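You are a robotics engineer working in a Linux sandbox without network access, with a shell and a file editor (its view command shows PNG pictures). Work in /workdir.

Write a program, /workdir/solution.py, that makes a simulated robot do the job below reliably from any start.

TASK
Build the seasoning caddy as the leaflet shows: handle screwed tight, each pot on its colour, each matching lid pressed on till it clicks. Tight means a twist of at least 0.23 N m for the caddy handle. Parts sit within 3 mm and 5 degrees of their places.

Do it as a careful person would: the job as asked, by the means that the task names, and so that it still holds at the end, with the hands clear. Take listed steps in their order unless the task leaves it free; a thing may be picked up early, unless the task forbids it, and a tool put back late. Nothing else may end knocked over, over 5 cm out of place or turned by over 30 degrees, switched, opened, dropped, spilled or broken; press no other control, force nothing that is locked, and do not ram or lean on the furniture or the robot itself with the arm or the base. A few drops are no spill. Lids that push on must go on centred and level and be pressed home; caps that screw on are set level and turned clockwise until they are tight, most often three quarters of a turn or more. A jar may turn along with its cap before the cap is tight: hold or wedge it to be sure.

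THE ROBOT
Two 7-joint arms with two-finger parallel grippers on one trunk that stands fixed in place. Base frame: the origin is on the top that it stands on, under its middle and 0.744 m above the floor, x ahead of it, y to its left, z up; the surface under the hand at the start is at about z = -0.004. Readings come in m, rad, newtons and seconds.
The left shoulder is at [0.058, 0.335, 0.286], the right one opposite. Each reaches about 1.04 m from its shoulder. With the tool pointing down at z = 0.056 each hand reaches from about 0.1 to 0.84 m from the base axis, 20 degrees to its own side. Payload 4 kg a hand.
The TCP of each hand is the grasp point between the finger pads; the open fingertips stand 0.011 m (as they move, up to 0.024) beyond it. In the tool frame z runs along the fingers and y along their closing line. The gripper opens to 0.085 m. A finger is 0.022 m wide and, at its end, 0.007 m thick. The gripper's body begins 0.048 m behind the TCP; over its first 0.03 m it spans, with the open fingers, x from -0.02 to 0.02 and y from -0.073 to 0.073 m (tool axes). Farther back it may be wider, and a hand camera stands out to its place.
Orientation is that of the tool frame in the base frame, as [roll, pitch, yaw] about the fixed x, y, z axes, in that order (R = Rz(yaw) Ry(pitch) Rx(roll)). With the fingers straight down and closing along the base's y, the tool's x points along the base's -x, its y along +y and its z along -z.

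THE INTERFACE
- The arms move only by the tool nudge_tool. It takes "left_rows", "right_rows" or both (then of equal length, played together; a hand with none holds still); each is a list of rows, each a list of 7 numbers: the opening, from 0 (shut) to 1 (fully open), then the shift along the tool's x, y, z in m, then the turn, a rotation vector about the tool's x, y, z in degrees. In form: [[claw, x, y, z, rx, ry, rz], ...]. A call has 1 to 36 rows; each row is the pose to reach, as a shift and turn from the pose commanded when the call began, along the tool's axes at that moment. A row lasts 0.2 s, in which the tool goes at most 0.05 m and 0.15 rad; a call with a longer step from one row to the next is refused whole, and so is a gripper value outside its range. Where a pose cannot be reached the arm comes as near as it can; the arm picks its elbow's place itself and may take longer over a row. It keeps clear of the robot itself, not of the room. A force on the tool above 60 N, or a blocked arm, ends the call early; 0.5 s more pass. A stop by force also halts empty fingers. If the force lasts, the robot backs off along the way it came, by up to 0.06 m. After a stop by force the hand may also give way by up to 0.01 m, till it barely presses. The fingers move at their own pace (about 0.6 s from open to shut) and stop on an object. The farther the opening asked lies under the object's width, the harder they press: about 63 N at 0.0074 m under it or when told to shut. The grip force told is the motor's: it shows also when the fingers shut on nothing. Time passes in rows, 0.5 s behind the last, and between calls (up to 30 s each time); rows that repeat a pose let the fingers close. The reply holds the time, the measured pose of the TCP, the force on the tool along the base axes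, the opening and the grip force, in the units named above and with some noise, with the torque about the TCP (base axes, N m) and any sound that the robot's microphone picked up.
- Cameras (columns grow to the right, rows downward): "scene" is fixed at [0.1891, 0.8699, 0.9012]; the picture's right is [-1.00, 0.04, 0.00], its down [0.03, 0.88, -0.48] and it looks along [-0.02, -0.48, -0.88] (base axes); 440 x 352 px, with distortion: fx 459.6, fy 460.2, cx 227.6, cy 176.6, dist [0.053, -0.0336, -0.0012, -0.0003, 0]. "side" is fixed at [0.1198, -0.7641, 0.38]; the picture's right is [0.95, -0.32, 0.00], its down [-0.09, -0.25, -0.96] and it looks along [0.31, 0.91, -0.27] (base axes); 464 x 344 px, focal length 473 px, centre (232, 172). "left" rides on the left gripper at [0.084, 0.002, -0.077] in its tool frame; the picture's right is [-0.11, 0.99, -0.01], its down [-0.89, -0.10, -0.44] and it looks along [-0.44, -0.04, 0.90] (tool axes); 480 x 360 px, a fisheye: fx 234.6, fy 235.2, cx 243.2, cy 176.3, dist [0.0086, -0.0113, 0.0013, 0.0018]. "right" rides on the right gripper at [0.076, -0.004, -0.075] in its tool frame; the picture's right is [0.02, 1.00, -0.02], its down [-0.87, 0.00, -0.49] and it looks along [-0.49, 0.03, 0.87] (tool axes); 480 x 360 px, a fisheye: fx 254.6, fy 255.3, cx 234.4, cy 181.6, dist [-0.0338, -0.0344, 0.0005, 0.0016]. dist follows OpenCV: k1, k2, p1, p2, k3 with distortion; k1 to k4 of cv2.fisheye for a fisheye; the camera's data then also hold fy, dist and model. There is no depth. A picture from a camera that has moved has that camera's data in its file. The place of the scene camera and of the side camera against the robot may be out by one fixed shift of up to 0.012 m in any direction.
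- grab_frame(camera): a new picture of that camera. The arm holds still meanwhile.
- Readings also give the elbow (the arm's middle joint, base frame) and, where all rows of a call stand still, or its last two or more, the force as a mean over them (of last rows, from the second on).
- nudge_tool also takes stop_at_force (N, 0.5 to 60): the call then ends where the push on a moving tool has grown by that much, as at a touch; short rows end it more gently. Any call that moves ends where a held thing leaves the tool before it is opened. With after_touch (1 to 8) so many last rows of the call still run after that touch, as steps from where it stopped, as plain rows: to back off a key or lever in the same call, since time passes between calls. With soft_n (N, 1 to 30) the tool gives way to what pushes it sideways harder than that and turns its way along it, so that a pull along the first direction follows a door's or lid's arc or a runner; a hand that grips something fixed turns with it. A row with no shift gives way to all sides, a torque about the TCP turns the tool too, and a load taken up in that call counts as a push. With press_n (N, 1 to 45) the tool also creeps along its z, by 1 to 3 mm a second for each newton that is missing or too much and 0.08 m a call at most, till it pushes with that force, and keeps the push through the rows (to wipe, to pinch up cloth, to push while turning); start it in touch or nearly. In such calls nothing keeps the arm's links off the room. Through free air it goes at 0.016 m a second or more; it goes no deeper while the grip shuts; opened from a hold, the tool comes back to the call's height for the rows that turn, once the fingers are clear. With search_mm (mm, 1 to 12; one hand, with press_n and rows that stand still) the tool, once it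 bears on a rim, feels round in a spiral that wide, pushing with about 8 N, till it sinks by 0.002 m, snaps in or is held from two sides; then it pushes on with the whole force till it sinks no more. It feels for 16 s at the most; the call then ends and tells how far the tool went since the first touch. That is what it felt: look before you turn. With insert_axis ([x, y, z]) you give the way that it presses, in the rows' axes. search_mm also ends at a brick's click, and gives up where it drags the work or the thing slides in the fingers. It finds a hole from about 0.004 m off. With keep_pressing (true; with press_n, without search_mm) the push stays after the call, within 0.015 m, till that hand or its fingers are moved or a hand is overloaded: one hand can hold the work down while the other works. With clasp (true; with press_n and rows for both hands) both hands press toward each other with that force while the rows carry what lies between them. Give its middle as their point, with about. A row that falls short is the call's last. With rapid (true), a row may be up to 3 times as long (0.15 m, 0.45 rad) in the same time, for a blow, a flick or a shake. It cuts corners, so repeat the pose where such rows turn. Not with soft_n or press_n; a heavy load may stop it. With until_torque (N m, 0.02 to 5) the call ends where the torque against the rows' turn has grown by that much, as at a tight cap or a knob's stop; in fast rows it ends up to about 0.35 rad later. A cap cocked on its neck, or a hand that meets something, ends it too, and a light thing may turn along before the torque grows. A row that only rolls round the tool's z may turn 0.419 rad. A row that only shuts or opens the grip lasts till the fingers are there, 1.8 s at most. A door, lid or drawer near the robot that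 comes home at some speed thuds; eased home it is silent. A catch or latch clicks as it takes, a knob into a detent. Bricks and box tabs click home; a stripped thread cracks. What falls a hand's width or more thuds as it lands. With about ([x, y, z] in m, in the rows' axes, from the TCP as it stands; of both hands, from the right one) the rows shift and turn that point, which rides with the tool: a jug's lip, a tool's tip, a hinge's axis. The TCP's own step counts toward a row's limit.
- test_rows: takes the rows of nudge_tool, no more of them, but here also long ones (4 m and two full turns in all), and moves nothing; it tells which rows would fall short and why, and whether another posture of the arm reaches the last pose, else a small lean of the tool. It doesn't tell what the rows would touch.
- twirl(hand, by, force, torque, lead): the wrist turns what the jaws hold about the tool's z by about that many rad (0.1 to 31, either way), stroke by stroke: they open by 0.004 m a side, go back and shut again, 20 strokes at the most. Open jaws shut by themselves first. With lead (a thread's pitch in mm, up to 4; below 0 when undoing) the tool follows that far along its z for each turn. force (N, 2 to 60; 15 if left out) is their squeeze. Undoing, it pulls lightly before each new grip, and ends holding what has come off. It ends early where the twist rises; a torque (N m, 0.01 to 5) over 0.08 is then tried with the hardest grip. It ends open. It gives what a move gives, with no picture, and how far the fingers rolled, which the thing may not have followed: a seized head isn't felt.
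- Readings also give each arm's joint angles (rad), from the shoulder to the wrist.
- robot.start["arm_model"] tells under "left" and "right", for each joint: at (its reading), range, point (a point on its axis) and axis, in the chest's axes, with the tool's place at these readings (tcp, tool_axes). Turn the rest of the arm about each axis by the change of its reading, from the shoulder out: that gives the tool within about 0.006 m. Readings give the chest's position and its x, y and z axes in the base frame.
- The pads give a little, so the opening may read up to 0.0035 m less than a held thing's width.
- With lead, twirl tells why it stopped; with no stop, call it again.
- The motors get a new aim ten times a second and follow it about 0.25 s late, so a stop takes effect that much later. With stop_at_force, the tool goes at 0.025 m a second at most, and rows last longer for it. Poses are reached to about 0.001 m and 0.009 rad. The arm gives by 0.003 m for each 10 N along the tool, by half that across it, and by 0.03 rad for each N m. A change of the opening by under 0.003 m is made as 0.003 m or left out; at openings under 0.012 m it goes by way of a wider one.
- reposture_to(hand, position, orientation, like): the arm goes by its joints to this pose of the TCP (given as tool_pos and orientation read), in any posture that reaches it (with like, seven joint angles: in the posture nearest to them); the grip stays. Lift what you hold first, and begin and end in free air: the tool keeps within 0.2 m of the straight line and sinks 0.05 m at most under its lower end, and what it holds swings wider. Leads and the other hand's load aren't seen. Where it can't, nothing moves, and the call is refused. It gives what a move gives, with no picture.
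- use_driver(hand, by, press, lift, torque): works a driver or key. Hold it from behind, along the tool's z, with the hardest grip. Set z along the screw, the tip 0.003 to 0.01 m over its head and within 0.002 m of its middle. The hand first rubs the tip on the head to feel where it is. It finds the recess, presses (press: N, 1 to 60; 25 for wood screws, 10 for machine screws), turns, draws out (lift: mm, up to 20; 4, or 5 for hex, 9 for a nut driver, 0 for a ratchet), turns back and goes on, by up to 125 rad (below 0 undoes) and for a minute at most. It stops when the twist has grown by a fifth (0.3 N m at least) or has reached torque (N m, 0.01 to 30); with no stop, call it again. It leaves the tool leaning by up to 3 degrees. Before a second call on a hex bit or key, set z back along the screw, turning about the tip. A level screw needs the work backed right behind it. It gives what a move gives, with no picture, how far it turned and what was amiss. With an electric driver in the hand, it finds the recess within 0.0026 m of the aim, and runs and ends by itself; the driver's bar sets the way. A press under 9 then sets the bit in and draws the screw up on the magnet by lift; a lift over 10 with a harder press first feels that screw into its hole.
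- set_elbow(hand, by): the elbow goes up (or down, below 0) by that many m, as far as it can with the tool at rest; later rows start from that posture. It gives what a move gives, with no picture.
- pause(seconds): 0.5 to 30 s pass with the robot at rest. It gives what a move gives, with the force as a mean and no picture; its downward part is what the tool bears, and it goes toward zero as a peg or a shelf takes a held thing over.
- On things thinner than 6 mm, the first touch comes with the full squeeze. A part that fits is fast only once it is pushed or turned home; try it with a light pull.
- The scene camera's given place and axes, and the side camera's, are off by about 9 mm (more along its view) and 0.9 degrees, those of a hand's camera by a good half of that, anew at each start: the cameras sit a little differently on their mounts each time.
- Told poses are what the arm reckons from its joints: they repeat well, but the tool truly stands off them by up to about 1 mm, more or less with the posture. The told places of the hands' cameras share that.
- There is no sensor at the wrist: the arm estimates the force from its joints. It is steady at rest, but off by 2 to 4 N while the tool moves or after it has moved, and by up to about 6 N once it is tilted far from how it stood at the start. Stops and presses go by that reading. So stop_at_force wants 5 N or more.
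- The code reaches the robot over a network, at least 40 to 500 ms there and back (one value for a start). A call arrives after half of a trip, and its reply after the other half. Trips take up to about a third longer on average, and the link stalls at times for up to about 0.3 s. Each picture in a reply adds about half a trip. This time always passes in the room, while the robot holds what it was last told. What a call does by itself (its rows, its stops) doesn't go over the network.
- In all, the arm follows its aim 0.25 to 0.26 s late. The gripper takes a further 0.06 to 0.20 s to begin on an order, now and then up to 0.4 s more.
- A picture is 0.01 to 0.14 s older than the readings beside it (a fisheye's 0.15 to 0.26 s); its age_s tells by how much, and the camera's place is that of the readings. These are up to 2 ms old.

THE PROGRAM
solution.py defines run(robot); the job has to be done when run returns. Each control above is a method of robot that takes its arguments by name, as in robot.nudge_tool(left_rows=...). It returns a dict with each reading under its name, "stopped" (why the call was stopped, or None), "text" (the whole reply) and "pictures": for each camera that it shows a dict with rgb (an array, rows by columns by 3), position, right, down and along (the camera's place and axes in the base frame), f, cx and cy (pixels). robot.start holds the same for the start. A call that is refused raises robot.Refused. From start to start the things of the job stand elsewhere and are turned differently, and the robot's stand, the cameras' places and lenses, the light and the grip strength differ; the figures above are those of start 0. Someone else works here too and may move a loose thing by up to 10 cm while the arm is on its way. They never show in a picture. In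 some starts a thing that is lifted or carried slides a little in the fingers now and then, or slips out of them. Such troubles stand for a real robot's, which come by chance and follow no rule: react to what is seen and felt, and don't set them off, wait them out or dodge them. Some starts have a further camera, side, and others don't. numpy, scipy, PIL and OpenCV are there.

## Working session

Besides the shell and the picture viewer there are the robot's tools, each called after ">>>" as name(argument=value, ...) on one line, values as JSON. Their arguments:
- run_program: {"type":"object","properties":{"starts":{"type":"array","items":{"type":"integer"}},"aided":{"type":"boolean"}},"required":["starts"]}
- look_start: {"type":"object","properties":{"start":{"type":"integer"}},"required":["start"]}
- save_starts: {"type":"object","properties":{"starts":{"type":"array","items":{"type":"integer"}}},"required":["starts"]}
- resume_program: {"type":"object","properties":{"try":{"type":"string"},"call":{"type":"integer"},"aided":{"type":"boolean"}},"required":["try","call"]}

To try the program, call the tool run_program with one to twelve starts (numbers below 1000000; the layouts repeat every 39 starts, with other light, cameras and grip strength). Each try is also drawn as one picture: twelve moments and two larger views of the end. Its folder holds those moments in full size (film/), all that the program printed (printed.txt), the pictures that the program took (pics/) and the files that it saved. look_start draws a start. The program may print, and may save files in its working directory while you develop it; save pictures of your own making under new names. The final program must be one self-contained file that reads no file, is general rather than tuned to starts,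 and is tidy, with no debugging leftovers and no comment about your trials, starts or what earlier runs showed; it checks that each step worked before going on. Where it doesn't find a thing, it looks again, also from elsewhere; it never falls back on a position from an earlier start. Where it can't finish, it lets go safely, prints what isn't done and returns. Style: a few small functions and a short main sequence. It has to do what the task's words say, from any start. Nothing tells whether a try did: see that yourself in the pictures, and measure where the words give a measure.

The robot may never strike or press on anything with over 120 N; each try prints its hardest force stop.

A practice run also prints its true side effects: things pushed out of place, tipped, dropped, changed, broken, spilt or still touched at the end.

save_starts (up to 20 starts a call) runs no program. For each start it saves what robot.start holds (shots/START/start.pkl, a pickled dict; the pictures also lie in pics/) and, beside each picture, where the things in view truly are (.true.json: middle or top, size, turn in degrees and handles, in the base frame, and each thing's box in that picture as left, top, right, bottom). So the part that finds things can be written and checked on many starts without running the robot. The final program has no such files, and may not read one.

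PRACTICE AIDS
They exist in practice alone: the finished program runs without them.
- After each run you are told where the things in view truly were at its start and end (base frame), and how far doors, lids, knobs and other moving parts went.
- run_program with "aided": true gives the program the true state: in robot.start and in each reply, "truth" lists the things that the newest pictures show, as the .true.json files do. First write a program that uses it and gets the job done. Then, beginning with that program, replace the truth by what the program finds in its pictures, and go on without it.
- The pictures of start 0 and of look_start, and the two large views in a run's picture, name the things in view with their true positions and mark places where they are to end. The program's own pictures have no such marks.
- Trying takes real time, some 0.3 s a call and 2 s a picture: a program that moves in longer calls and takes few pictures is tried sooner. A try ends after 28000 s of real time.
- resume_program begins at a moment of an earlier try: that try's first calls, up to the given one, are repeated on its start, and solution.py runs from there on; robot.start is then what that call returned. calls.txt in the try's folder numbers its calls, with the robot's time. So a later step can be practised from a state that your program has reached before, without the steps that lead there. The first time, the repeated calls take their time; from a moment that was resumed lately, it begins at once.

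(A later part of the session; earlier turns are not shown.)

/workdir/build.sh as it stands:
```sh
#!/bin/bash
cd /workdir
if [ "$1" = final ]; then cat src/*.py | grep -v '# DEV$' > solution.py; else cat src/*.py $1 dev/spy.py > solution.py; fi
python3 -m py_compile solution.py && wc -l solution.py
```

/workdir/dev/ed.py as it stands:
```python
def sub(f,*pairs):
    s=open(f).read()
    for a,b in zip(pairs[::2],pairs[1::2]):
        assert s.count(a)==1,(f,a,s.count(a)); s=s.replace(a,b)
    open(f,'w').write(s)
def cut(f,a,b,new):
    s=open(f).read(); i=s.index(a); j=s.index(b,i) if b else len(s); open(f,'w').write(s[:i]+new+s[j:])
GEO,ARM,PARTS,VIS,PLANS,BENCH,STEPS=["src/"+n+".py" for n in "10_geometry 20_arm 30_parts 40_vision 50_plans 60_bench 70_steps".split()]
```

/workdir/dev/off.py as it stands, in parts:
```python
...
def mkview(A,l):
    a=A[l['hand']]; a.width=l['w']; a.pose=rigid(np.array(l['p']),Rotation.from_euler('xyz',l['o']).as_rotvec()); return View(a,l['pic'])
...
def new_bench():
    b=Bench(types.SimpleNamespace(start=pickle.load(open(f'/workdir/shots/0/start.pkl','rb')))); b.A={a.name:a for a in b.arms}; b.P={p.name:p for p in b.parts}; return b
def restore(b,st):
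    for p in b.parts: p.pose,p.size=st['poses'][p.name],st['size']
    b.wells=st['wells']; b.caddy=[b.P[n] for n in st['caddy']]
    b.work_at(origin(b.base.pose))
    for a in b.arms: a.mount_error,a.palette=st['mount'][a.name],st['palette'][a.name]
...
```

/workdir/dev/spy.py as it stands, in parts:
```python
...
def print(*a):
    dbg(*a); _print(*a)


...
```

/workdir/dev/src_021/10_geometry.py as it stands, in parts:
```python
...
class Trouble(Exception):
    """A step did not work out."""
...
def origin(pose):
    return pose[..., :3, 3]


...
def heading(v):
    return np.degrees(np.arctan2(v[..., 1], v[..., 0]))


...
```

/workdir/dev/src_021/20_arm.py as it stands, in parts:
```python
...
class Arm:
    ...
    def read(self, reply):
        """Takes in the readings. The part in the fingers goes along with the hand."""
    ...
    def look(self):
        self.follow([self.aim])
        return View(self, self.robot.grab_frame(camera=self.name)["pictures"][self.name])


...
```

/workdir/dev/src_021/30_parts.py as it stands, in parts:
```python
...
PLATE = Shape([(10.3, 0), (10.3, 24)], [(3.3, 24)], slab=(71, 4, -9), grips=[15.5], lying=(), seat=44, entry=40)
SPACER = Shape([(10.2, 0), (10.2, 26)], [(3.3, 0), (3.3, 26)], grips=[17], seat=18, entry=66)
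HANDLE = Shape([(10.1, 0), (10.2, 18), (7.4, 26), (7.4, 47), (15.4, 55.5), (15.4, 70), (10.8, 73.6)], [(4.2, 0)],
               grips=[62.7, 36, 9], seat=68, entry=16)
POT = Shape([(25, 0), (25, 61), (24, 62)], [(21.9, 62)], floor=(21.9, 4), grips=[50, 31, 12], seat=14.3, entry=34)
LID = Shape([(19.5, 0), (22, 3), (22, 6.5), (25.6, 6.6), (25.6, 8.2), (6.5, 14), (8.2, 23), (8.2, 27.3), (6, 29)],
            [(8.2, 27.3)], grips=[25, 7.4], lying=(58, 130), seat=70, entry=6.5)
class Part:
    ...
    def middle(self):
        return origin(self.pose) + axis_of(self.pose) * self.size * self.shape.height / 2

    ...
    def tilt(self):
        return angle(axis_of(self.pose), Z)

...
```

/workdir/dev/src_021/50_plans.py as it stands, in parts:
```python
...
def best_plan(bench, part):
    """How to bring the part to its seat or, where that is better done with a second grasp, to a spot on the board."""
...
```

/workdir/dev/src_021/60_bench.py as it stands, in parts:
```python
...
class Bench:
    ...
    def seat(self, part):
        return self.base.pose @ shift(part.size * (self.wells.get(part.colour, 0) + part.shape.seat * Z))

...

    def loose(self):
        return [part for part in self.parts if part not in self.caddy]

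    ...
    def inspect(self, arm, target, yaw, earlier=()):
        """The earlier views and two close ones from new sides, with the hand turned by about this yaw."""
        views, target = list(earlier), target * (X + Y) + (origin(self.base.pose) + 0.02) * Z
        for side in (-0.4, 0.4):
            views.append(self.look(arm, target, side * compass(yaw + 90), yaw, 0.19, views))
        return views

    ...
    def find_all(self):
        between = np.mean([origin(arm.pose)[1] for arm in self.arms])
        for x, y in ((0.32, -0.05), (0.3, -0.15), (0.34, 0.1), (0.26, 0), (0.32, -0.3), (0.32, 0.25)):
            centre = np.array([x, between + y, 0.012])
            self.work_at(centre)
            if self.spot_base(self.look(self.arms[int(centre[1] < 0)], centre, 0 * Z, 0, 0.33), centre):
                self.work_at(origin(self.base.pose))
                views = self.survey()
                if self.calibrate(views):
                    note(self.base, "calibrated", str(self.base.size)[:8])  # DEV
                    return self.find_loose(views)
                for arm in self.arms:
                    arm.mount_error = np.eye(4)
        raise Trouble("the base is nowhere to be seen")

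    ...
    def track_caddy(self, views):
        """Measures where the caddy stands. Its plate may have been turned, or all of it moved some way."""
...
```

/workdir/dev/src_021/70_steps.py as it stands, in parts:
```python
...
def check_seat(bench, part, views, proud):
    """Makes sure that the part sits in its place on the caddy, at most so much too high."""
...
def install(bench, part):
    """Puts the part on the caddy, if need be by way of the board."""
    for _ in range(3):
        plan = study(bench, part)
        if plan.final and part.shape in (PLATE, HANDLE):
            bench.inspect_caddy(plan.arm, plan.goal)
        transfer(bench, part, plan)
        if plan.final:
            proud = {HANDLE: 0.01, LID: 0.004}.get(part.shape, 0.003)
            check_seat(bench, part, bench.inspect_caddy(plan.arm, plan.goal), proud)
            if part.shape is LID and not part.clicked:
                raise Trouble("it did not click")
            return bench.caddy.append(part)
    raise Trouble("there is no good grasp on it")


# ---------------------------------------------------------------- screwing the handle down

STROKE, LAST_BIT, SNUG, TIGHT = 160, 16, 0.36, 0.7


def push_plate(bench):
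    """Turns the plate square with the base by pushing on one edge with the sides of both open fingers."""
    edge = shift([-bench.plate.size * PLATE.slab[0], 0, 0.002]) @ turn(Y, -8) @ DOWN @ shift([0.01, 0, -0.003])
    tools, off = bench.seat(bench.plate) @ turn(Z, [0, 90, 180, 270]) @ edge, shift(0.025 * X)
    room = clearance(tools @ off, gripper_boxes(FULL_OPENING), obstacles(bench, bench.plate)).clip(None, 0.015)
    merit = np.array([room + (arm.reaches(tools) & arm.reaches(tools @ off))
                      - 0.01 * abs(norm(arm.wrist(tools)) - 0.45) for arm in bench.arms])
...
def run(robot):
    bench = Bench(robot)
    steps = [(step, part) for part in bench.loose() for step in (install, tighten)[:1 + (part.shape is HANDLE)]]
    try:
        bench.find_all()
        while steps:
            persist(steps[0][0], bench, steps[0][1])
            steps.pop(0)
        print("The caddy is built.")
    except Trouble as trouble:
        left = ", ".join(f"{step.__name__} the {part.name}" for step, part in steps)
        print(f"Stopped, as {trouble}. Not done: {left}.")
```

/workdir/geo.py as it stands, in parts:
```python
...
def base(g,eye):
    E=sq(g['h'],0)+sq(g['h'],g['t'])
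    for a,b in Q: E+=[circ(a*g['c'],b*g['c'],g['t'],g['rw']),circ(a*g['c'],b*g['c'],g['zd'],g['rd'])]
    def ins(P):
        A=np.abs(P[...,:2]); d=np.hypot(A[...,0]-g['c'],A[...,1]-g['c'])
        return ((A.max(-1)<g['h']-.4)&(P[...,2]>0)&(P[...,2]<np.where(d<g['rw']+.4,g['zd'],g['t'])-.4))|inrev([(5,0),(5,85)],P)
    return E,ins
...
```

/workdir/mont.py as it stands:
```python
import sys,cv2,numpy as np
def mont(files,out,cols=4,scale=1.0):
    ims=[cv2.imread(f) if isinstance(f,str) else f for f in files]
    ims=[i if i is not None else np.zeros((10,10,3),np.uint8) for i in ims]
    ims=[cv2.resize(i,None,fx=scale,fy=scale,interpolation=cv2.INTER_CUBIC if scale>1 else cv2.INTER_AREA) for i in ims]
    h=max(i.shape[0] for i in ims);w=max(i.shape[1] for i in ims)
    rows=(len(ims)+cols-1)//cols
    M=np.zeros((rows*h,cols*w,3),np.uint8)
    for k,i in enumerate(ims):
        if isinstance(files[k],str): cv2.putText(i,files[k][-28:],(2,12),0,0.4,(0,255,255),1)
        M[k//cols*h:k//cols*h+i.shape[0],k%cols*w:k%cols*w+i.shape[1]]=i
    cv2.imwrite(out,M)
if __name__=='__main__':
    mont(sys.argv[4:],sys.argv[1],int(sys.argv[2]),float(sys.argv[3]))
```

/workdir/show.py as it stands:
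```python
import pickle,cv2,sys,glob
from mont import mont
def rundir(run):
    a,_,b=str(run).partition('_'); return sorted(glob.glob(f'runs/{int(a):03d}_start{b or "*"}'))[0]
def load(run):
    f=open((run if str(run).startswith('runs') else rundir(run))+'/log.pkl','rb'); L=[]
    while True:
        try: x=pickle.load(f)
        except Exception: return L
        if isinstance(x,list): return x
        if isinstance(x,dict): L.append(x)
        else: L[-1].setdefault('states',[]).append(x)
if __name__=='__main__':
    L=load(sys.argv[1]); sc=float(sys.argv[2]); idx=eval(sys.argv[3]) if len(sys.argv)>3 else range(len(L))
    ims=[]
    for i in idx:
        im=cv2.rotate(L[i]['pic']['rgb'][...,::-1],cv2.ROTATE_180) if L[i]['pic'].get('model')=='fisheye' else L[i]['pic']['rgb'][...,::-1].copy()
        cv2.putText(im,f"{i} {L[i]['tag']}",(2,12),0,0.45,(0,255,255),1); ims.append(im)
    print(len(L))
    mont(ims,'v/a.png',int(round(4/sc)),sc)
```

```bash
cd /workdir && cat > /tmp/e.py <<'E'
exec(open('dev/ed.py').read())
sub(STEPS,'''    raise Trouble("there is no good grasp on it")
''','''    raise Trouble("there is no good grasp on it")


def recheck(bench, pot):
    """Looks whether a jolt has since tipped the pot onto the rim of its well. If so, it is put in again."""
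    if pot in bench.caddy:
        views = bench.inspect(bench.arm_near(pot.middle()), pot.middle(), heading(origin(bench.base.pose - pot.pose)))
        bench.track_caddy(views)
        bench.caddy.remove(pot)
        check_seat(bench, pot, views, 0.003)
        if pot.tilt() < 2.8:
            return bench.caddy.append(pot)
    install(bench, pot)
''','''    steps = [(step, part) for part in bench.loose() for step in (install, tighten)[:1 + (part.shape is HANDLE)]]
''','''    order = ((install, SPACER), (install, PLATE), (install, HANDLE), (tighten, HANDLE),
             (install, POT), (recheck, POT), (install, LID))
    steps = [(step, part) for step, shape in order for part in bench.parts if part.shape is shape]
''')
sub(BENCH,'''    def loose(self):''','''    def arm_near(self, point):
        return self.arms[int(point[1] < 0)]

    def loose(self):''','self.look(self.arms[int(centre[1] < 0)], centre,','self.look(self.arm_near(centre), centre,')
E
python3 /tmp/e.py && ./build.sh && python3 - <<'E'
exec(open('dev/off.py').read())
L=load('21_93'); b=new_bench()
for k in (71,80,92,99):
    st=[s for s in L[k]['states'] if s[0]=='SEAT']; restore(b,st[0][2]); vs=[mkview(b.A,L[n]) for n in (k-1,k)]
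    p=b.P['green pot']
    try: check_seat(b,p,vs,0.003)
    except Trouble as t: print(t)
    print(k,p.tilt(),origin(p.pose-b.seat(p))*1e3)
b.caddy.remove(p); pl=best_plan(b,p); print(pl.cost,pl.final,pl.arm.name)
E
```

```text
1579 solution.py
71 0.052034611884651055 [ 0.06  0.1  -0.09]
80 0.36420074887572595 [ 0.55 -0.11  0.56]
92 4.072215979142966 [-3.08  1.08  2.88]
it is not in its place
99 4.167340530114682 [-3.87  1.15  1.34]
2.926107866744081 True right
```

>>> run_program(starts=[93,98,99,100,101,102,103,104,105,106])

```text
start 93: the program ran to its end; ended at 1820 s after 969 calls; force stops 0; side effects: none; picture: runs/022_start93/film.png
truly, at the start (base frame, m): caddy base middle [0.298, -0.167, 0.041], turned -101.0 degrees; wooden spacer middle [0.234, -0.061, 0.014], turned 99.0 degrees; four hole plate middle [0.38, -0.475, 0.013], turned 10.0 degrees; red seasoning pot middle [0.228, 0.083, 0.031], turned 31.0 degrees; white seasoning pot middle [0.259, 0.209, 0.02], turned -115.0 degrees; green seasoning pot middle [0.465, 0.061, 0.031], turned 28.0 degrees; yellow seasoning pot middle [0.414, -0.04, 0.031], turned -18.0 degrees; caddy handle middle [0.203, -0.375, 0.01], turned 161.0 degrees; red pot lid middle [0.426, -0.358, 0.015], turned -124.0 degrees; white pot lid middle [0.157, -0.12, 0.005], turned -31.0 degrees; green pot lid middle [0.235, -0.539, 0.005], turned 130.0 degrees; yellow pot lid middle [0.344, 0.147, 0.015], turned -80.0 degrees; caddy leaflet middle [0.595, -0.615, 0.131], turned -93.0 degrees; bamboo board middle [0.335, -0.175, -0.003], turned -92.0 degrees
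truly, at the end (base frame, m): caddy base middle [0.296, -0.169, 0.041], turned -108.0 degrees; four hole plate middle [0.295, -0.169, 0.054], turned -108.0 degrees; red seasoning pot middle [0.275, -0.127, 0.044], turned 157.0 degrees; white seasoning pot middle [0.254, -0.192, 0.044], turned -19.0 degrees; green seasoning pot middle [0.318, -0.21, 0.044], turned -19.0 degrees; yellow seasoning pot middle [0.337, -0.149, 0.044], turned 39.0 degrees; caddy handle middle [0.296, -0.169, 0.099], turned -144.0 degrees; red pot lid middle [0.275, -0.127, 0.08], turned 17.0 degrees; white pot lid middle [0.254, -0.192, 0.08], turned 4.0 degrees; green pot lid middle [0.318, -0.21, 0.08], turned -71.0 degrees; yellow pot lid middle [0.337, -0.149, 0.08], turned -22.0 degrees; bamboo board middle [0.336, -0.177, -0.003], turned -92.0 degrees; tea towel middle [0.28, -0.756, 0.012], its own corners [[0.317, -0.674, 0.002], [0.387, -0.805, -0.001], [0.256, -0.783, 0.04], [0.222, -0.649, -0.008]], 27% lying open
The caddy is built.
real 1798 cpu 98 MB 262

start 98: the program ran to its end; ended at 1788 s after 882 calls; force stops 1, the hardest at 85 N; side effects: none; picture: runs/022_start98/film.png
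truly, at the start (base frame, m): caddy base middle [0.24, 0.091, 0.054], turned -85.0 degrees; wooden spacer middle [0.21, -0.017, 0.024], turned -152.0 degrees; four hole plate middle [0.327, -0.174, 0.023], turned 88.0 degrees; red seasoning pot middle [0.164, 0.265, 0.042], turned 127.0 degrees; white seasoning pot middle [0.406, 0.163, 0.042], turned 106.0 degrees; yellow seasoning pot middle [0.325, 0.417, 0.042], turned -61.0 degrees; green seasoning pot middle [0.348, 0.251, 0.042], turned -7.0 degrees; caddy handle middle [0.131, -0.127, 0.018], turned -161.0 degrees; red pot lid middle [0.177, -0.221, 0.025], turned -77.0 degrees; white pot lid middle [0.113, 0.148, 0.015], turned -101.0 degrees; yellow pot lid middle [0.202, 0.447, 0.017], turned -98.0 degrees; green pot lid middle [0.396, -0.005, 0.025], turned -55.0 degrees; yellow t-shirt middle [0.267, 0.654, 0.031], its own corners (two of the hem, then the upper outer ends) [[0.27, 0.575, 0.001], [0.263, 0.647, 0.001], [0.367, 0.701, 0.0], [0.189, 0.601, 0.0]], the middle of its top edge [0.291, 0.737, 0.004], 21% lying open; bamboo board middle [0.284, 0.085, 0.005], turned -91.0 degrees
truly, at the end (base frame, m): caddy base middle [0.294, 0.135, 0.054], turned -86.0 degrees; wooden spacer middle [0.294, 0.135, 0.042], turned -63.0 degrees; four hole plate middle [0.294, 0.135, 0.068], turned 93.0 degrees; red seasoning pot middle [0.256, 0.171, 0.057], turned -40.0 degrees; white seasoning pot middle [0.26, 0.095, 0.057], turned -1.0 degrees; yellow seasoning pot middle [0.334, 0.1, 0.057], turned -119.0 degrees; green seasoning pot middle [0.33, 0.175, 0.057], turned 100.0 degrees; caddy handle middle [0.294, 0.135, 0.119], turned 6.0 degrees; red pot lid middle [0.256, 0.171, 0.098], turned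 -155.0 degrees; white pot lid middle [0.26, 0.095, 0.098], turned 23.0 degrees; yellow pot lid middle [0.334, 0.1, 0.098], turned -99.0 degrees; green pot lid middle [0.33, 0.175, 0.098], turned 2.0 degrees; bamboo board middle [0.286, 0.087, 0.005], turned -91.0 degrees; yellow t-shirt middle [0.267, 0.654, 0.031], its own corners (two of the hem, then the upper outer ends) [[0.27, 0.575, 0.001], [0.263, 0.647, 0.001], [0.367, 0.701, 0.0], [0.189, 0.601, 0.0]], the middle of its top edge [0.291, 0.737, 0.004], 21% lying open
The red pot: the left arm stopped short.
The caddy is built.
real 1860 cpu 103 MB 277

start 99: the program ran to its end; ended at 1777 s after 935 calls; force stops 0; side effects: none; picture: runs/022_start99/film.png
truly, at the start (base frame, m): caddy base middle [0.319, -0.157, 0.041], turned -87.0 degrees; wooden spacer middle [0.206, -0.124, 0.003], turned 31.0 degrees; four hole plate middle [0.416, -0.433, 0.013], turned 170.0 degrees; red seasoning pot middle [0.163, 0.047, 0.014], turned 88.0 degrees; white seasoning pot middle [0.42, 0.155, 0.031], turned 163.0 degrees; yellow seasoning pot middle [0.404, 0.035, 0.031], turned 126.0 degrees; green seasoning pot middle [0.292, 0.19, 0.02], turned 27.0 degrees; caddy handle middle [0.202, -0.408, 0.004], turned -117.0 degrees; red pot lid middle [0.269, -0.481, 0.015], turned 28.0 degrees; white pot lid middle [0.403, -0.291, 0.015], turned -57.0 degrees; yellow pot lid middle [0.485, -0.041, 0.015], turned 3.0 degrees; green pot lid middle [0.339, 0.065, 0.015], turned -12.0 degrees; bamboo board middle [0.363, -0.166, -0.004], turned -89.0 degrees
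truly, at the end (base frame, m): caddy base middle [0.323, -0.159, 0.041], turned -86.0 degrees; wooden spacer middle [0.323, -0.159, 0.031], turned -153.0 degrees; four hole plate middle [0.323, -0.159, 0.054], turned -177.0 degrees; red seasoning pot middle [0.288, -0.127, 0.044], turned -166.0 degrees; white seasoning pot middle [0.292, -0.195, 0.044], turned -53.0 degrees; yellow seasoning pot middle [0.359, -0.192, 0.044], turned 113.0 degrees; green seasoning pot middle [0.356, -0.122, 0.044], turned -31.0 degrees; caddy handle middle [0.323, -0.159, 0.101], turned -10.0 degrees; red pot lid middle [0.288, -0.127, 0.081], turned -86.0 degrees; white pot lid middle [0.292, -0.195, 0.081], turned -85.0 degrees; yellow pot lid middle [0.359, -0.192, 0.081], turned -46.0 degrees; green pot lid middle [0.356, -0.122, 0.081], turned -39.0 degrees; bamboo board middle [0.364, -0.165, -0.004], turned -89.0 degrees; yellow t-shirt middle [0.322, 0.401, 0.022], its own corners (two of the hem, then the upper outer ends) [[0.329, 0.322, -0.008], [0.318, 0.394, -0.008], [0.42, 0.452, -0.009], [0.247, 0.345, -0.009]], the middle of its top edge [0.343, 0.485, -0.005], 21% lying open
The white pot: it has been moved.
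The caddy is built.
real 1812 cpu 123 MB 263

start 100: the program ran to its end; ended at 1557 s after 818 calls; force stops 0; side effects: none; picture: runs/022_start100/film.png
truly, at the start (base frame, m): caddy base middle [0.311, 0.248, 0.047], turned -86.0 degrees; wooden spacer middle [0.24, 0.138, 0.018], turned 73.0 degrees; four hole plate middle [0.405, 0.016, 0.017], turned 90.0 degrees; yellow seasoning pot middle [0.447, 0.361, 0.036], turned 41.0 degrees; white seasoning pot middle [0.223, 0.609, 0.026], turned -60.0 degrees; green seasoning pot middle [0.345, 0.416, 0.036], turned -112.0 degrees; red seasoning pot middle [0.179, 0.322, 0.026], turned -25.0 degrees; caddy handle middle [0.258, 0.049, 0.019], turned -109.0 degrees; yellow pot lid middle [0.446, 0.184, 0.02], turned -121.0 degrees; white pot lid middle [0.4, 0.536, 0.02], turned -84.0 degrees; green pot lid middle [0.272, 0.431, 0.02], turned -28.0 degrees; red pot lid middle [0.237, -0.122, 0.011], turned 7.0 degrees; bamboo board middle [0.345, 0.25, 0.0], turned -86.0 degrees; yellow t-shirt middle [0.269, 0.816, 0.027], its own corners (two of the hem, then the upper outer ends) [[0.28, 0.737, -0.004], [0.266, 0.808, -0.004], [0.363, 0.873, -0.004], [0.197, 0.755, -0.004]], the middle of its top edge [0.285, 0.901, 0.0], 21% lying open; caddy leaflet middle [0.649, -0.164, 0.122], turned -86.0 degrees; tea towel middle [0.355, -0.331, 0.015], its own corners [[0.382, -0.246, 0.006], [0.467, -0.368, 0.002], [0.334, -0.361, 0.043], [0.286, -0.232, -0.004]], 27% lying open
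truly, at the end (base frame, m): caddy base middle [0.314, 0.247, 0.047], turned -84.0 degrees; wooden spacer middle [0.314, 0.247, 0.036], turned 28.0 degrees; four hole plate middle [0.314, 0.246, 0.061], turned 96.0 degrees; yellow seasoning pot middle [0.276, 0.278, 0.05], turned -82.0 degrees; white seasoning pot middle [0.282, 0.207, 0.05], turned -7.0 degrees; green seasoning pot middle [0.355, 0.214, 0.05], turned -113.0 degrees; red seasoning pot middle [0.347, 0.287, 0.05], turned 34.0 degrees; caddy handle middle [0.314, 0.247, 0.11], turned 90.0 degrees; yellow pot lid middle [0.276, 0.278, 0.09], turned -103.0 degrees; white pot lid middle [0.282, 0.207, 0.09], turned 19.0 degrees; green pot lid middle [0.355, 0.214, 0.09], turned -78.0 degrees; red pot lid middle [0.347, 0.287, 0.09], turned -160.0 degrees; bamboo board middle [0.346, 0.25, 0.0], turned -86.0 degrees
The yellow pot: it slipped out of the fingers.
The red lid: it slipped out of the fingers.
The caddy is built.
real 1581 cpu 80 MB 262

start 101: the program ran to its end; ended at 1794 s after 854 calls; force stops 0; side effects: none; picture: runs/022_start101/film.png
truly, at the start (base frame, m): caddy base middle [0.302, -0.229, 0.048], turned -92.0 degrees; wooden spacer middle [0.166, -0.202, 0.01], turned 71.0 degrees; four hole plate middle [0.369, -0.461, 0.02], turned -163.0 degrees; red seasoning pot middle [0.155, 0.007, 0.021], turned -90.0 degrees; white seasoning pot middle [0.238, 0.141, 0.032], turned 77.0 degrees; green seasoning pot middle [0.449, -0.306, 0.038], turned -172.0 degrees; yellow seasoning pot middle [0.438, 0.045, 0.038], turned -13.0 degrees; caddy handle middle [0.195, -0.381, 0.018], turned -86.0 degrees; red pot lid middle [0.143, -0.532, 0.012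], turned -36.0 degrees; white pot lid middle [0.177, -0.285, 0.012], turned 12.0 degrees; green pot lid middle [0.429, -0.111, 0.022], turned -65.0 degrees; yellow pot lid middle [0.385, 0.166, 0.012], turned -83.0 degrees; caddy leaflet middle [0.567, -0.652, 0.129], turned -90.0 degrees; tea towel middle [0.261, -0.793, 0.019], its own corners [[0.299, -0.712, 0.009], [0.368, -0.843, 0.006], [0.237, -0.819, 0.046], [0.205, -0.685, -0.001]], 27% lying open; bamboo board middle [0.334, -0.23, 0.004], turned -92.0 degrees; yellow t-shirt middle [0.319, 0.356, 0.03], its own corners (two of the hem, then the upper outer ends) [[0.321, 0.277, 0.0], [0.315, 0.349, 0.0], [0.42, 0.401, -0.001], [0.24, 0.305, -0.001]], the middle of its top edge [0.346, 0.439, 0.003], 21% lying open
truly, at the end (base frame, m): caddy base middle [0.301, -0.227, 0.048], turned -92.0 degrees; wooden spacer middle [0.3, -0.227, 0.037], turned 1.0 degrees; four hole plate middle [0.302, -0.227, 0.061], turned -93.0 degrees; red seasoning pot middle [0.269, -0.193, 0.05], turned -21.0 degrees; white seasoning pot middle [0.267, -0.258, 0.05], turned -161.0 degrees; green seasoning pot middle [0.334, -0.262, 0.05], turned -178.0 degrees; yellow seasoning pot middle [0.336, -0.196, 0.05], turned 92.0 degrees; caddy handle middle [0.301, -0.227, 0.106], turned 119.0 degrees; red pot lid middle [0.269, -0.193, 0.087], turned 170.0 degrees; white pot lid middle [0.267, -0.258, 0.087], turned -173.0 degrees; green pot lid middle [0.334, -0.262, 0.087], turned -56.0 degrees; yellow pot lid middle [0.336, -0.196, 0.087], turned 27.0 degrees; bamboo board middle [0.336, -0.229, 0.004], turned -92.0 degrees; yellow t-shirt middle [0.319, 0.356, 0.03], its own corners (two of the hem, then the upper outer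 ends) [[0.321, 0.277, 0.0], [0.315, 0.349, 0.0], [0.42, 0.401, -0.001], [0.24, 0.305, -0.001]], the middle of its top edge [0.346, 0.439, 0.003], 21% lying open
The caddy is built.
real 1778 cpu 98 MB 262

start 102: the program ran to its end; ended at 1630 s after 863 calls; force stops 0; side effects: none; picture: runs/022_start102/film.png
truly, at the start (base frame, m): caddy base middle [0.338, 0.117, 0.05], turned -87.0 degrees; wooden spacer middle [0.195, -0.056, 0.007], turned -82.0 degrees; four hole plate middle [0.394, -0.135, 0.02], turned 93.0 degrees; red seasoning pot middle [0.205, 0.23, 0.028], turned -159.0 degrees; white seasoning pot middle [0.472, 0.302, 0.039], turned 159.0 degrees; green seasoning pot middle [0.435, 0.42, 0.039], turned 164.0 degrees; yellow seasoning pot middle [0.472, 0.206, 0.039], turned -65.0 degrees; caddy handle middle [0.278, -0.031, 0.022], turned -48.0 degrees; red pot lid middle [0.206, -0.16, 0.023], turned -159.0 degrees; white pot lid middle [0.193, 0.343, 0.012], turned 21.0 degrees; green pot lid middle [0.401, 0.311, 0.023], turned 69.0 degrees; yellow pot lid middle [0.454, 0.011, 0.023], turned 175.0 degrees; bamboo board middle [0.356, 0.11, 0.003], turned -94.0 degrees; yellow t-shirt middle [0.363, 0.681, 0.03], its own corners (two of the hem, then the upper outer ends) [[0.362, 0.602, -0.001], [0.359, 0.674, -0.001], [0.465, 0.723, -0.001], [0.283, 0.632, -0.001]], the middle of its top edge [0.391, 0.763, 0.003], 21% lying open
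truly, at the end (base frame, m): caddy base middle [0.345, 0.107, 0.05], turned -87.0 degrees; wooden spacer middle [0.344, 0.106, 0.039], turned 146.0 degrees; four hole plate middle [0.345, 0.106, 0.063], turned 92.0 degrees; red seasoning pot middle [0.308, 0.141, 0.052], turned 55.0 degrees; white seasoning pot middle [0.311, 0.071, 0.052], turned 76.0 degrees; green seasoning pot middle [0.382, 0.073, 0.052], turned 124.0 degrees; yellow seasoning pot middle [0.379, 0.143, 0.052], turned -175.0 degrees; caddy handle middle [0.345, 0.107, 0.111], turned -148.0 degrees; red pot lid middle [0.308, 0.141, 0.091], turned -16.0 degrees; white pot lid middle [0.311, 0.071, 0.091], turned -72.0 degrees; green pot lid middle [0.382, 0.073, 0.091], turned 79.0 degrees; yellow pot lid middle [0.379, 0.143, 0.091], turned -79.0 degrees; bamboo board middle [0.357, 0.109, 0.003], turned -94.0 degrees; tea towel middle [0.274, -0.466, 0.018], its own corners [[0.314, -0.386, 0.008], [0.379, -0.519, 0.005], [0.25, -0.492, 0.046], [0.221, -0.357, -0.001]], 27% lying open
The plate: the fingers missed it.
The yellow lid: it slipped out of the fingers.
The caddy is built.
real 1660 cpu 87 MB 269

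start 103: the program ran to its end; ended at 1740 s after 837 calls; force stops 0; side effects: none; picture: runs/022_start103/film.png
truly, at the start (base frame, m): caddy base middle [0.271, -0.339, 0.048], turned -95.0 degrees; wooden spacer middle [0.144, -0.268, 0.007], turned 176.0 degrees; four hole plate middle [0.331, -0.596, 0.016], turned -11.0 degrees; yellow seasoning pot middle [0.39, -0.238, 0.036], turned -108.0 degrees; white seasoning pot middle [0.414, 0.023, 0.031], turned 58.0 degrees; green seasoning pot middle [0.318, -0.002, 0.036], turned 113.0 degrees; red seasoning pot middle [0.236, -0.147, 0.036], turned 73.0 degrees; caddy handle middle [0.267, -0.445, 0.018], turned 86.0 degrees; yellow pot lid middle [0.449, -0.331, 0.015], turned -153.0 degrees; white pot lid middle [0.142, -0.079, 0.008], turned 3.0 degrees; green pot lid middle [0.374, -0.467, 0.018], turned 40.0 degrees; red pot lid middle [0.179, -0.691, 0.015], turned -164.0 degrees; caddy leaflet middle [0.5, -0.786, 0.116], turned -95.0 degrees; bamboo board middle [0.305, -0.342, -0.002], turned -95.0 degrees
truly, at the end (base frame, m): caddy base middle [0.271, -0.336, 0.048], turned -94.0 degrees; wooden spacer middle [0.271, -0.336, 0.036], turned 83.0 degrees; four hole plate middle [0.271, -0.336, 0.063], turned 86.0 degrees; yellow seasoning pot middle [0.235, -0.294, 0.051], turned -32.0 degrees; white seasoning pot middle [0.228, -0.373, 0.051], turned 62.0 degrees; green seasoning pot middle [0.306, -0.376, 0.051], turned 33.0 degrees; red seasoning pot middle [0.312, -0.3, 0.051], turned 139.0 degrees; caddy handle middle [0.271, -0.336, 0.116], turned 17.0 degrees; yellow pot lid middle [0.235, -0.294, 0.094], turned -7.0 degrees; white pot lid middle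 [0.228, -0.373, 0.094], turned -39.0 degrees; green pot lid middle [0.306, -0.376, 0.094], turned -131.0 degrees; red pot lid middle [0.312, -0.3, 0.094], turned 92.0 degrees; bamboo board middle [0.306, -0.342, -0.002], turned -95.0 degrees; yellow t-shirt middle [0.326, 0.239, 0.024], its own corners (two of the hem, then the upper outer ends) [[0.323, 0.16, -0.006], [0.322, 0.233, -0.006], [0.429, 0.278, -0.006], [0.244, 0.192, -0.006]], the middle of its top edge [0.357, 0.32, -0.002], 21% lying open
The red pot: it has been moved.
The caddy is built.
real 1687 cpu 91 MB 263

start 104: the program ran to its end; ended at 1876 s after 974 calls; force stops 0; side effects: none; picture: runs/022_start104/film.png
truly, at the start (base frame, m): caddy base middle [0.352, 0.244, 0.047], turned -100.0 degrees; wooden spacer middle [0.18, 0.356, 0.007], turned -134.0 degrees; four hole plate middle [0.397, 0.015, 0.017], turned -171.0 degrees; yellow seasoning pot middle [0.546, 0.159, 0.019], turned -98.0 degrees; white seasoning pot middle [0.348, 0.362, 0.036], turned 109.0 degrees; red seasoning pot middle [0.443, 0.543, 0.036], turned -12.0 degrees; green seasoning pot middle [0.433, 0.426, 0.036], turned -145.0 degrees; caddy handle middle [0.219, 0.108, 0.013], turned -120.0 degrees; yellow pot lid middle [0.316, 0.576, 0.016], turned -8.0 degrees; white pot lid middle [0.188, 0.452, 0.009], turned -132.0 degrees; red pot lid middle [0.217, -0.04, 0.016], turned 7.0 degrees; green pot lid middle [0.505, 0.266, 0.014], turned -31.0 degrees; bamboo board middle [0.358, 0.239, 0.0], turned -91.0 degrees; caddy leaflet middle [0.599, -0.24, 0.13], turned -89.0 degrees
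truly, at the end (base frame, m): caddy base middle [0.35, 0.246, 0.047], turned -93.0 degrees; wooden spacer middle [0.35, 0.246, 0.036], turned -160.0 degrees; four hole plate middle [0.35, 0.246, 0.061], turned -3.0 degrees; yellow seasoning pot middle [0.317, 0.284, 0.05], turned 45.0 degrees; white seasoning pot middle [0.313, 0.213, 0.05], turned -98.0 degrees; red seasoning pot middle [0.385, 0.207, 0.05], turned 4.0 degrees; green seasoning pot middle [0.388, 0.279, 0.05], turned -123.0 degrees; caddy handle middle [0.35, 0.246, 0.109], turned -147.0 degrees; yellow pot lid middle [0.317, 0.284, 0.089], turned 32.0 degrees; white pot lid middle [0.313, 0.213, 0.089], turned 87.0 degrees; red pot lid middle [0.385, 0.207, 0.089], turned -54.0 degrees; green pot lid middle [0.388, 0.279, 0.089], turned 159.0 degrees; bamboo board middle [0.36, 0.239, 0.0], turned -91.0 degrees; tea towel middle [0.31, -0.366, 0.015], its own corners [[0.345, -0.284, 0.005], [0.418, -0.413, 0.002], [0.287, -0.393, 0.043], [0.25, -0.26, -0.005]], 27% lying open
The handle: it has been moved.
The caddy is built.
real 1927 cpu 139 MB 263

start 105: the program ran to its end; ended at 1442 s after 785 calls; force stops 0; side effects: none; picture: runs/022_start105/film.png
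truly, at the start (base frame, m): caddy base middle [0.311, 0.247, 0.047], turned -96.0 degrees; wooden spacer middle [0.233, 0.091, 0.018], turned -37.0 degrees; four hole plate middle [0.381, 0.013, 0.017], turned -73.0 degrees; red seasoning pot middle [0.2, 0.438, 0.036], turned -177.0 degrees; white seasoning pot middle [0.442, 0.153, 0.036], turned -84.0 degrees; yellow seasoning pot middle [0.387, 0.481, 0.036], turned 69.0 degrees; green seasoning pot middle [0.316, 0.391, 0.036], turned 78.0 degrees; caddy handle middle [0.102, 0.223, 0.008], turned -15.0 degrees; red pot lid middle [0.224, -0.128, 0.009], turned -130.0 degrees; white pot lid middle [0.237, 0.384, 0.019], turned 118.0 degrees; yellow pot lid middle [0.335, 0.117, 0.019], turned 74.0 degrees; green pot lid middle [0.457, 0.404, 0.019], turned -13.0 degrees; caddy leaflet middle [0.598, -0.224, 0.12], turned -92.0 degrees; bamboo board middle [0.331, 0.248, -0.001], turned -89.0 degrees
truly, at the end (base frame, m): caddy base middle [0.313, 0.247, 0.047], turned -92.0 degrees; wooden spacer middle [0.312, 0.246, 0.036], turned -16.0 degrees; four hole plate middle [0.313, 0.247, 0.061], turned 88.0 degrees; red seasoning pot middle [0.279, 0.284, 0.05], turned -126.0 degrees; white seasoning pot middle [0.276, 0.212, 0.05], turned 153.0 degrees; yellow seasoning pot middle [0.348, 0.21, 0.05], turned 1.0 degrees; green seasoning pot middle [0.352, 0.283, 0.05], turned 57.0 degrees; caddy handle middle [0.313, 0.247, 0.112], turned 143.0 degrees; red pot lid middle [0.279, 0.284, 0.091], turned 58.0 degrees; white pot lid middle [0.276, 0.212, 0.091], turned -49.0 degrees; yellow pot lid middle [0.348, 0.21, 0.091], turned 121.0 degrees; green pot lid middle [0.352, 0.283, 0.091], turned 73.0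 degrees; bamboo board middle [0.333, 0.247, -0.001], turned -89.0 degrees; tea towel middle [0.309, -0.335, 0.014], its own corners [[0.341, -0.251, 0.004], [0.419, -0.377, 0.001], [0.287, -0.363, 0.042], [0.246, -0.231, -0.005]], 27% lying open
The caddy is built.
real 1467 cpu 93 MB 259

start 106: the program ran to its end; ended at 1552 s after 792 calls; force stops 0; side effects: none; picture: runs/022_start106/film.png
truly, at the start (base frame, m): caddy base middle [0.319, -0.205, 0.045], turned -99.0 degrees; wooden spacer middle [0.235, -0.373, 0.018], turned 5.0 degrees; four hole plate middle [0.373, -0.552, 0.014], turned 20.0 degrees; yellow seasoning pot middle [0.392, 0.134, 0.035], turned 73.0 degrees; white seasoning pot middle [0.395, 0.071, 0.035], turned -79.0 degrees; red seasoning pot middle [0.138, 0.007, 0.024], turned 143.0 degrees; green seasoning pot middle [0.425, -0.048, 0.035], turned 126.0 degrees; caddy handle middle [0.184, -0.2, 0.008], turned -148.0 degrees; yellow pot lid middle [0.174, 0.12, 0.019], turned 165.0 degrees; white pot lid middle [0.143, -0.074, 0.008], turned 97.0 degrees; red pot lid middle [0.2, -0.515, 0.008], turned -35.0 degrees; green pot lid middle [0.471, -0.304, 0.019], turned -137.0 degrees; caddy leaflet middle [0.639, -0.603, 0.137], turned -84.0 degrees; bamboo board middle [0.334, -0.184, 0.0], turned -84.0 degrees
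truly, at the end (base frame, m): caddy base middle [0.321, -0.203, 0.045], turned -102.0 degrees; wooden spacer middle [0.321, -0.203, 0.035], turned 66.0 degrees; four hole plate middle [0.32, -0.203, 0.058], turned 167.0 degrees; yellow seasoning pot middle [0.295, -0.162, 0.048], turned 87.0 degrees; white seasoning pot middle [0.28, -0.229, 0.048], turned 5.0 degrees; red seasoning pot middle [0.347, -0.243, 0.048], turned 122.0 degrees; green seasoning pot middle [0.361, -0.177, 0.048], turned -180.0 degrees; caddy handle middle [0.321, -0.203, 0.105], turned -90.0 degrees; yellow pot lid middle [0.295, -0.162, 0.086], turned -26.0 degrees; white pot lid middle [0.28, -0.229, 0.086], turned 158.0 degrees; red pot lid middle [0.347, -0.243, 0.086], turned 138.0 degrees; green pot lid middle [0.361, -0.177, 0.086], turned 50.0 degrees; bamboo board middle [0.335, -0.184, 0.0], turned -84.0 degrees
The caddy is built.
real 1559 cpu 72 MB 262
```

```bash
cd /workdir && grep -n "SOUGHT base\|calibrated" runs/022_start98/dbg.txt; grep -B26 -A3 "stopped short" runs/022_start98/dbg.txt | cut -c1-420; echo; grep -B14 -A22 "fingers missed" runs/022_start102/dbg.txt | sed 's/ q\[[^]]*\]//' | grep -v "repos\|pic " | cut -c1-250
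```

```text
105:* calibrated base pic24 [0.2412 0.0914 0.054 ] tilt0.0  0.001034
144:* caddy SOUGHT base pic28 [0.2905 0.1314 0.054 ] tilt0.0  0.93
389:* caddy SOUGHT base pic58 [0.2922 0.1321 0.0538] tilt0.0  0.8
864:* caddy SOUGHT base pic109 [0.2943 0.1346 0.0542] tilt0.0  0.68
1000:* caddy SOUGHT base pic125 [0.2946 0.1357 0.0541] tilt0.0  0.71
   #481 nudge l 2 t1044 p[0.1757, 0.1669, 0.2598] q[1.17, 0.02, -0.04, 2.06, 0.17, 1.35, -0.9] F[0.7, 1.6, -0.3] T[-0.27, -0.01, -0.11] w0.0641 g0.0  
   #482 repos l 0 t1047 p[0.2298, 0.2256, 0.2596] q[0.81, 0.0, 0.28, 2.06, -0.01, 1.35, -0.03] F[0.7, -1.0, -0.6] T[0.18, 0.01, 0.08] w0.0641 g0.1  
   #483 nudge l 4 t1049 p[0.1685, 0.2633, 0.1349] q[0.74, 0.26, 0.26, 2.39, -0.07, 0.93, 0.08] F[0.8, -1.4, 0.5] T[0.09, 0.12, -0.09] w0.0641 g0.0  
   #484 nudge l 1 t1050 p[0.1686, 0.2632, 0.1352] q[0.74, 0.26, 0.26, 2.39, -0.07, 0.93, 0.08] F[0.4, -1.2, 0.5] T[0.05, 0.07, -0.12] w0.0641 g0.0  
   #485 pic 72 left
* approach red pot pic72 [0.1641 0.2656 0.0438] tilt0.0  0.64
   #486 nudge l 1 t1051 p[0.1686, 0.2632, 0.1351] q[0.74, 0.26, 0.26, 2.39, -0.07, 0.93, 0.08] F[0.4, -1.3, 0.6] T[0.05, 0.06, -0.13] w0.0641 g0.1  
   #487 nudge l 15 t1055 p[0.1688, 0.263, 0.0743] q[0.7, 0.47, 0.22, 2.46, -0.14, 0.66, 0.16] F[0.7, -0.1, 0.7] T[0.07, 0.15, 0.12] w0.0641 g0.0 {'stop_at_force': 8} 
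   #488 nudge l 1 t1056 p[0.1688, 0.2629, 0.0745] q[0.7, 0.47, 0.22, 2.46, -0.14, 0.66, 0.16] F[0.9, 0.0, 0.8] T[0.03, 0.17, 0.12] w0.052 g44.2  
   #489 nudge l 6 t1058 p[0.1688, 0.2629, 0.1152] q[0.75, 0.32, 0.27, 2.42, -0.09, 0.84, 0.11] F[0.2, 0.0, -0.9] T[0.09, 0.16, -0.24] w0.052 g43.8  
   #490 nudge l 5 t1060 p[0.2305, 0.2256, 0.2603] q[0.78, -0.01, 0.26, 2.06, -0.01, 1.34, -0.02] F[-0.7, -0.1, -2.2] T[0.05, 0.06, -0.05] w0.0517 g43.3  
   #491 repos l 0 t1064 p[0.2411, 0.1976, 0.2599] q[0.89, -0.06, 0.13, 2.09, 0.11, 1.22, 0.69] F[0.3, -0.4, -0.9] T[0.0, 0.14, 0.21] w0.0517 g43.0  
   #492 repos l 0 t1066 p[0.2491, 0.166, 0.2592] q[1.02, -0.09, 0.02, 2.14, 0.26, 1.11, 1.43] F[0.5, -0.4, -1.3] T[0.33, 0.2, 0.07] w0.0517 g42.2  
   #493 nudge l 1 t1068 p[0.2492, 0.1661, 0.2592] q[1.02, -0.09, 0.02, 2.14, 0.26, 1.11, 1.43] F[0.5, -0.4, -1.3] T[0.34, 0.19, 0.07] w0.0517 g43.0  
   #494 pic 73 left
* in hand red pot pic73 [0.2489 0.166  0.2284] tilt10.7  0.72 foot moved [-1.1  0.2 -0. ] [-0.1 -0.9  0. ]
* caddy base pic73 [0.2941 0.1356 0.0538] tilt0.0  0.78
   #495 nudge l 5 t1070 p[0.249, 0.1662, 0.1613] q[1.19, 0.13, -0.09, 2.42, 0.68, 0.77, 0.7] F[-1.1, -0.3, 3.2] T[-0.17, -0.14, -0.02] w0.0517 g43.0  ['stops so far: 1, the hardest at 85 N', 'stopped in row 5 (left hand): the force on the tool passed its limit at 85 N (the readings are from after the stop); the commanded pose is now the mea']
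   #496 nudge l 3 t1072 p[0.2487, 0.1677, 0.2603] q[1.06, -0.13, -0.02, 2.18, 0.34, 1.08, 1.28] F[1.3, -0.8, 0.1] T[0.17, 0.11, 0.01] w0.0517 g43.2  ['stops so far: 1, the hardest at 85 N']
   #497 repos l 0 t1078 p[0.2794, 0.0507, 0.2595] q[0.99, 0.08, 0.06, 1.95, 0.04, 0.98, -0.29] F[0.5, 1.0, -1.3] T[-0.15, -0.01, 0.21] w0.0517 g42.8  ['stops so far: 1, the hardest at 85 N']
   #498 repos l 0 t1083 p[0.2764, -0.0896, 0.2593] q[0.94, 0.35, 0.0, 1.61, -0.26, 1.09, -1.88] F[-0.1, -0.8, -1.7] T[0.11, 0.18, 0.14] w0.0517 g43.1  ['stops so far: 1, the hardest at 85 N']
   #499 nudge l 4 t1084 p[0.2772, -0.0894, 0.1227] q[0.73, 0.55, -0.15, 1.9, -0.55, 0.64, -1.46] F[0.2, -1.5, -0.6] T[0.33, 0.08, 0.07] w0.0517 g43.0  ['stops so far: 1, the hardest at 85 N']
   #500 nudge l 24 t1089 p[0.2767, -0.0895, 0.0747] q[0.7, 0.65, -0.19, 1.94, -0.6, 0.51, -1.37] F[-0.1, 0.4, 0.9] T[-0.1, 0.04, 0.17] w0.0517 g43.2 {'stop_at_force': 8} ['stops so far: 1, the hardest at 85 N', "stopped in row 20 (left hand): the force on the tool changed by as much as was asked; the commanded pose now lies on the row's line, as far along as t"]
   #501 nudge l 1 t1090 p[0.2768, -0.0895, 0.0746] q[0.7, 0.65, -0.19, 1.93, -0.6, 0.51, -1.37] F[0.0, 0.3, 0.5] T[-0.08, 0.03, 0.17] w0.0635 g0.1  ['stops so far: 1, the hardest at 85 N']
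   #502 nudge l 3 t1092 p[0.277, -0.0892, 0.105] q[0.72, 0.58, -0.16, 1.92, -0.58, 0.59, -1.42] F[0.3, -1.4, -0.8] T[0.12, 0.17, -0.08] w0.0635 g0.0  ['stops so far: 1, the hardest at 85 N']
   #503 nudge l 4 t1094 p[0.2763, -0.09, 0.2607] q[0.98, 0.35, 0.04, 1.61, -0.25, 1.09, -1.89] F[0.5, -1.1, 0.1] T[0.2, 0.19, -0.02] w0.0641 g0.1  ['stops so far: 1, the hardest at 85 N']
The red pot: the left arm stopped short.
   #504 repos l 0 t1096 p[0.3314, 0.1462, 0.2817] q[0.51, 0.03, 0.06, 1.93, -0.16, 1.12, -1.78] F[0.6, 0.3, -0.3] T[-0.17, 0.28, 0.06] w0.0635 g0.1  ['stops so far: 1, the hardest at 85 N']
   #505 repos l 0 t1099 p[0.2776, 0.3077, 0.3037] q[-0.02, -0.23, -0.01, 2.07, -0.08, 1.27, -1.66] F[0.2, 0.1, 0.2] T[0.01, -0.18, -0.13] w0.0635 g0.0  ['stops so far: 1, the hardest at 85 N']
   #506 repos l 0 t1101 p[0.2529, 0.4113, 0.325] q[-0.41, -0.24, 0.0, 2.0, -0.0, 1.38, -1.56] F[1.0, -0.2, -0.6] T[0.07, 0.22, 0.12] w0.0635 g0.1  ['stops so far: 1, the hardest at 85 N']

* caddy base pic35 [0.3404 0.1082 0.0492] tilt0.0  0.93
   #180 nudge r 2 t408 p[0.3115, 0.1712, 0.2596] F[-0.2, 1.1, -0.2] T[-0.42, 0.02, -0.19] w0.0324 g0.1  
   #183 nudge r 5 t414 p[0.3929, -0.1336, 0.0975] F[0.1, 0.4, 0.5] T[-0.11, 0.0, 0.01] w0.0324 g0.0  
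   #184 nudge r 1 t415 p[0.3928, -0.1341, 0.0984] F[-0.1, 0.4, 0.6] T[-0.11, -0.03, -0.01] w0.0324 g0.1  
* approach plate pic36 [ 0.3932 -0.1341  0.019 ] tilt0.0  0.9
   #186 nudge r 1 t416 p[0.3928, -0.1341, 0.0984] F[-0.1, 0.4, 0.7] T[-0.11, -0.03, -0.01] w0.0324 g0.0  
   #187 nudge r 15 t420 p[0.3936, -0.134, 0.0386] F[0.5, 0.4, 0.9] T[-0.12, 0.05, 0.03] w0.0324 g0.1 {'stop_at_force': 8} 
   #188 nudge r 1 t421 p[0.3938, -0.1339, 0.0386] F[0.6, 0.4, 0.8] T[-0.12, 0.06, 0.03] w0.0152 g0.1  
   #189 nudge r 4 t422 p[0.3928, -0.1342, 0.0684] F[0.0, 0.7, 0.5] T[-0.1, -0.12, -0.12] w0.0152 g0.1  
   #190 nudge r 5 t424 p[0.3933, -0.1347, 0.2599] F[-1.1, 1.0, -1.5] T[-0.15, -0.15, -0.22] w0.0152 g0.3  
The plate: the fingers missed it.
   #193 nudge r 2 t437 p[0.4224, -0.0736, 0.2074] F[-0.3, 1.1, 1.1] T[-0.21, -0.17, 0.07] w0.0152 g0.1  
   #194 nudge r 1 t439 p[0.4224, -0.074, 0.2069] F[-0.2, 0.4, -0.4] T[-0.18, -0.15, 0.08] w0.0851 g0.1  
   #196 nudge r 2 t440 p[0.4224, -0.0733, 0.2601] F[-1.0, 1.5, -0.4] T[-0.32, -0.05, -0.02] w0.0851 g0.1  
   #198 nudge r 2 t444 p[0.4001, -0.2019, 0.207] F[-0.7, -0.8, -0.8] T[0.02, 0.0, -0.25] w0.0851 g0.1  
   #199 nudge r 1 t445 p[0.4001, -0.2019, 0.2069] F[-0.5, -0.6, -0.7] T[-0.01, 0.0, -0.24] w0.0851 g0.0  
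* refind plate pic38 [ 0.3941 -0.1315  0.017 ] tilt7.7  0
* SOUGHT plate pic38 [ 0.3708 -0.1525  0.0209] tilt0.0  0.93
PLAN plate right 1.2 0.0 0.0 15.5 True
   #201 nudge r 2 t447 p[0.3995, -0.2021, 0.2605] F[0.5, 0.5, -1.8] T[-0.08, 0.0, -0.33] w0.0851 g0.1  
   #204 nudge r 2 t452 p[0.3827, -0.0711, 0.2007] F[0.0, 1.3, 0.8] T[-0.27, -0.18, 0.18] w0.0851 g0.1  
   #205 nudge r 1 t453 p[0.3826, -0.0711, 0.201] F[-0.2, 1.4, 0.4] T[-0.33, -0.21, 0.18] w0.0851 g0.0  
   #207 nudge r 2 t454 p[0.382, -0.0717, 0.2604] F[-0.3, 0.1, 0.2] T[-0.17, -0.1, 0.05] w0.0851 g0.1  
```

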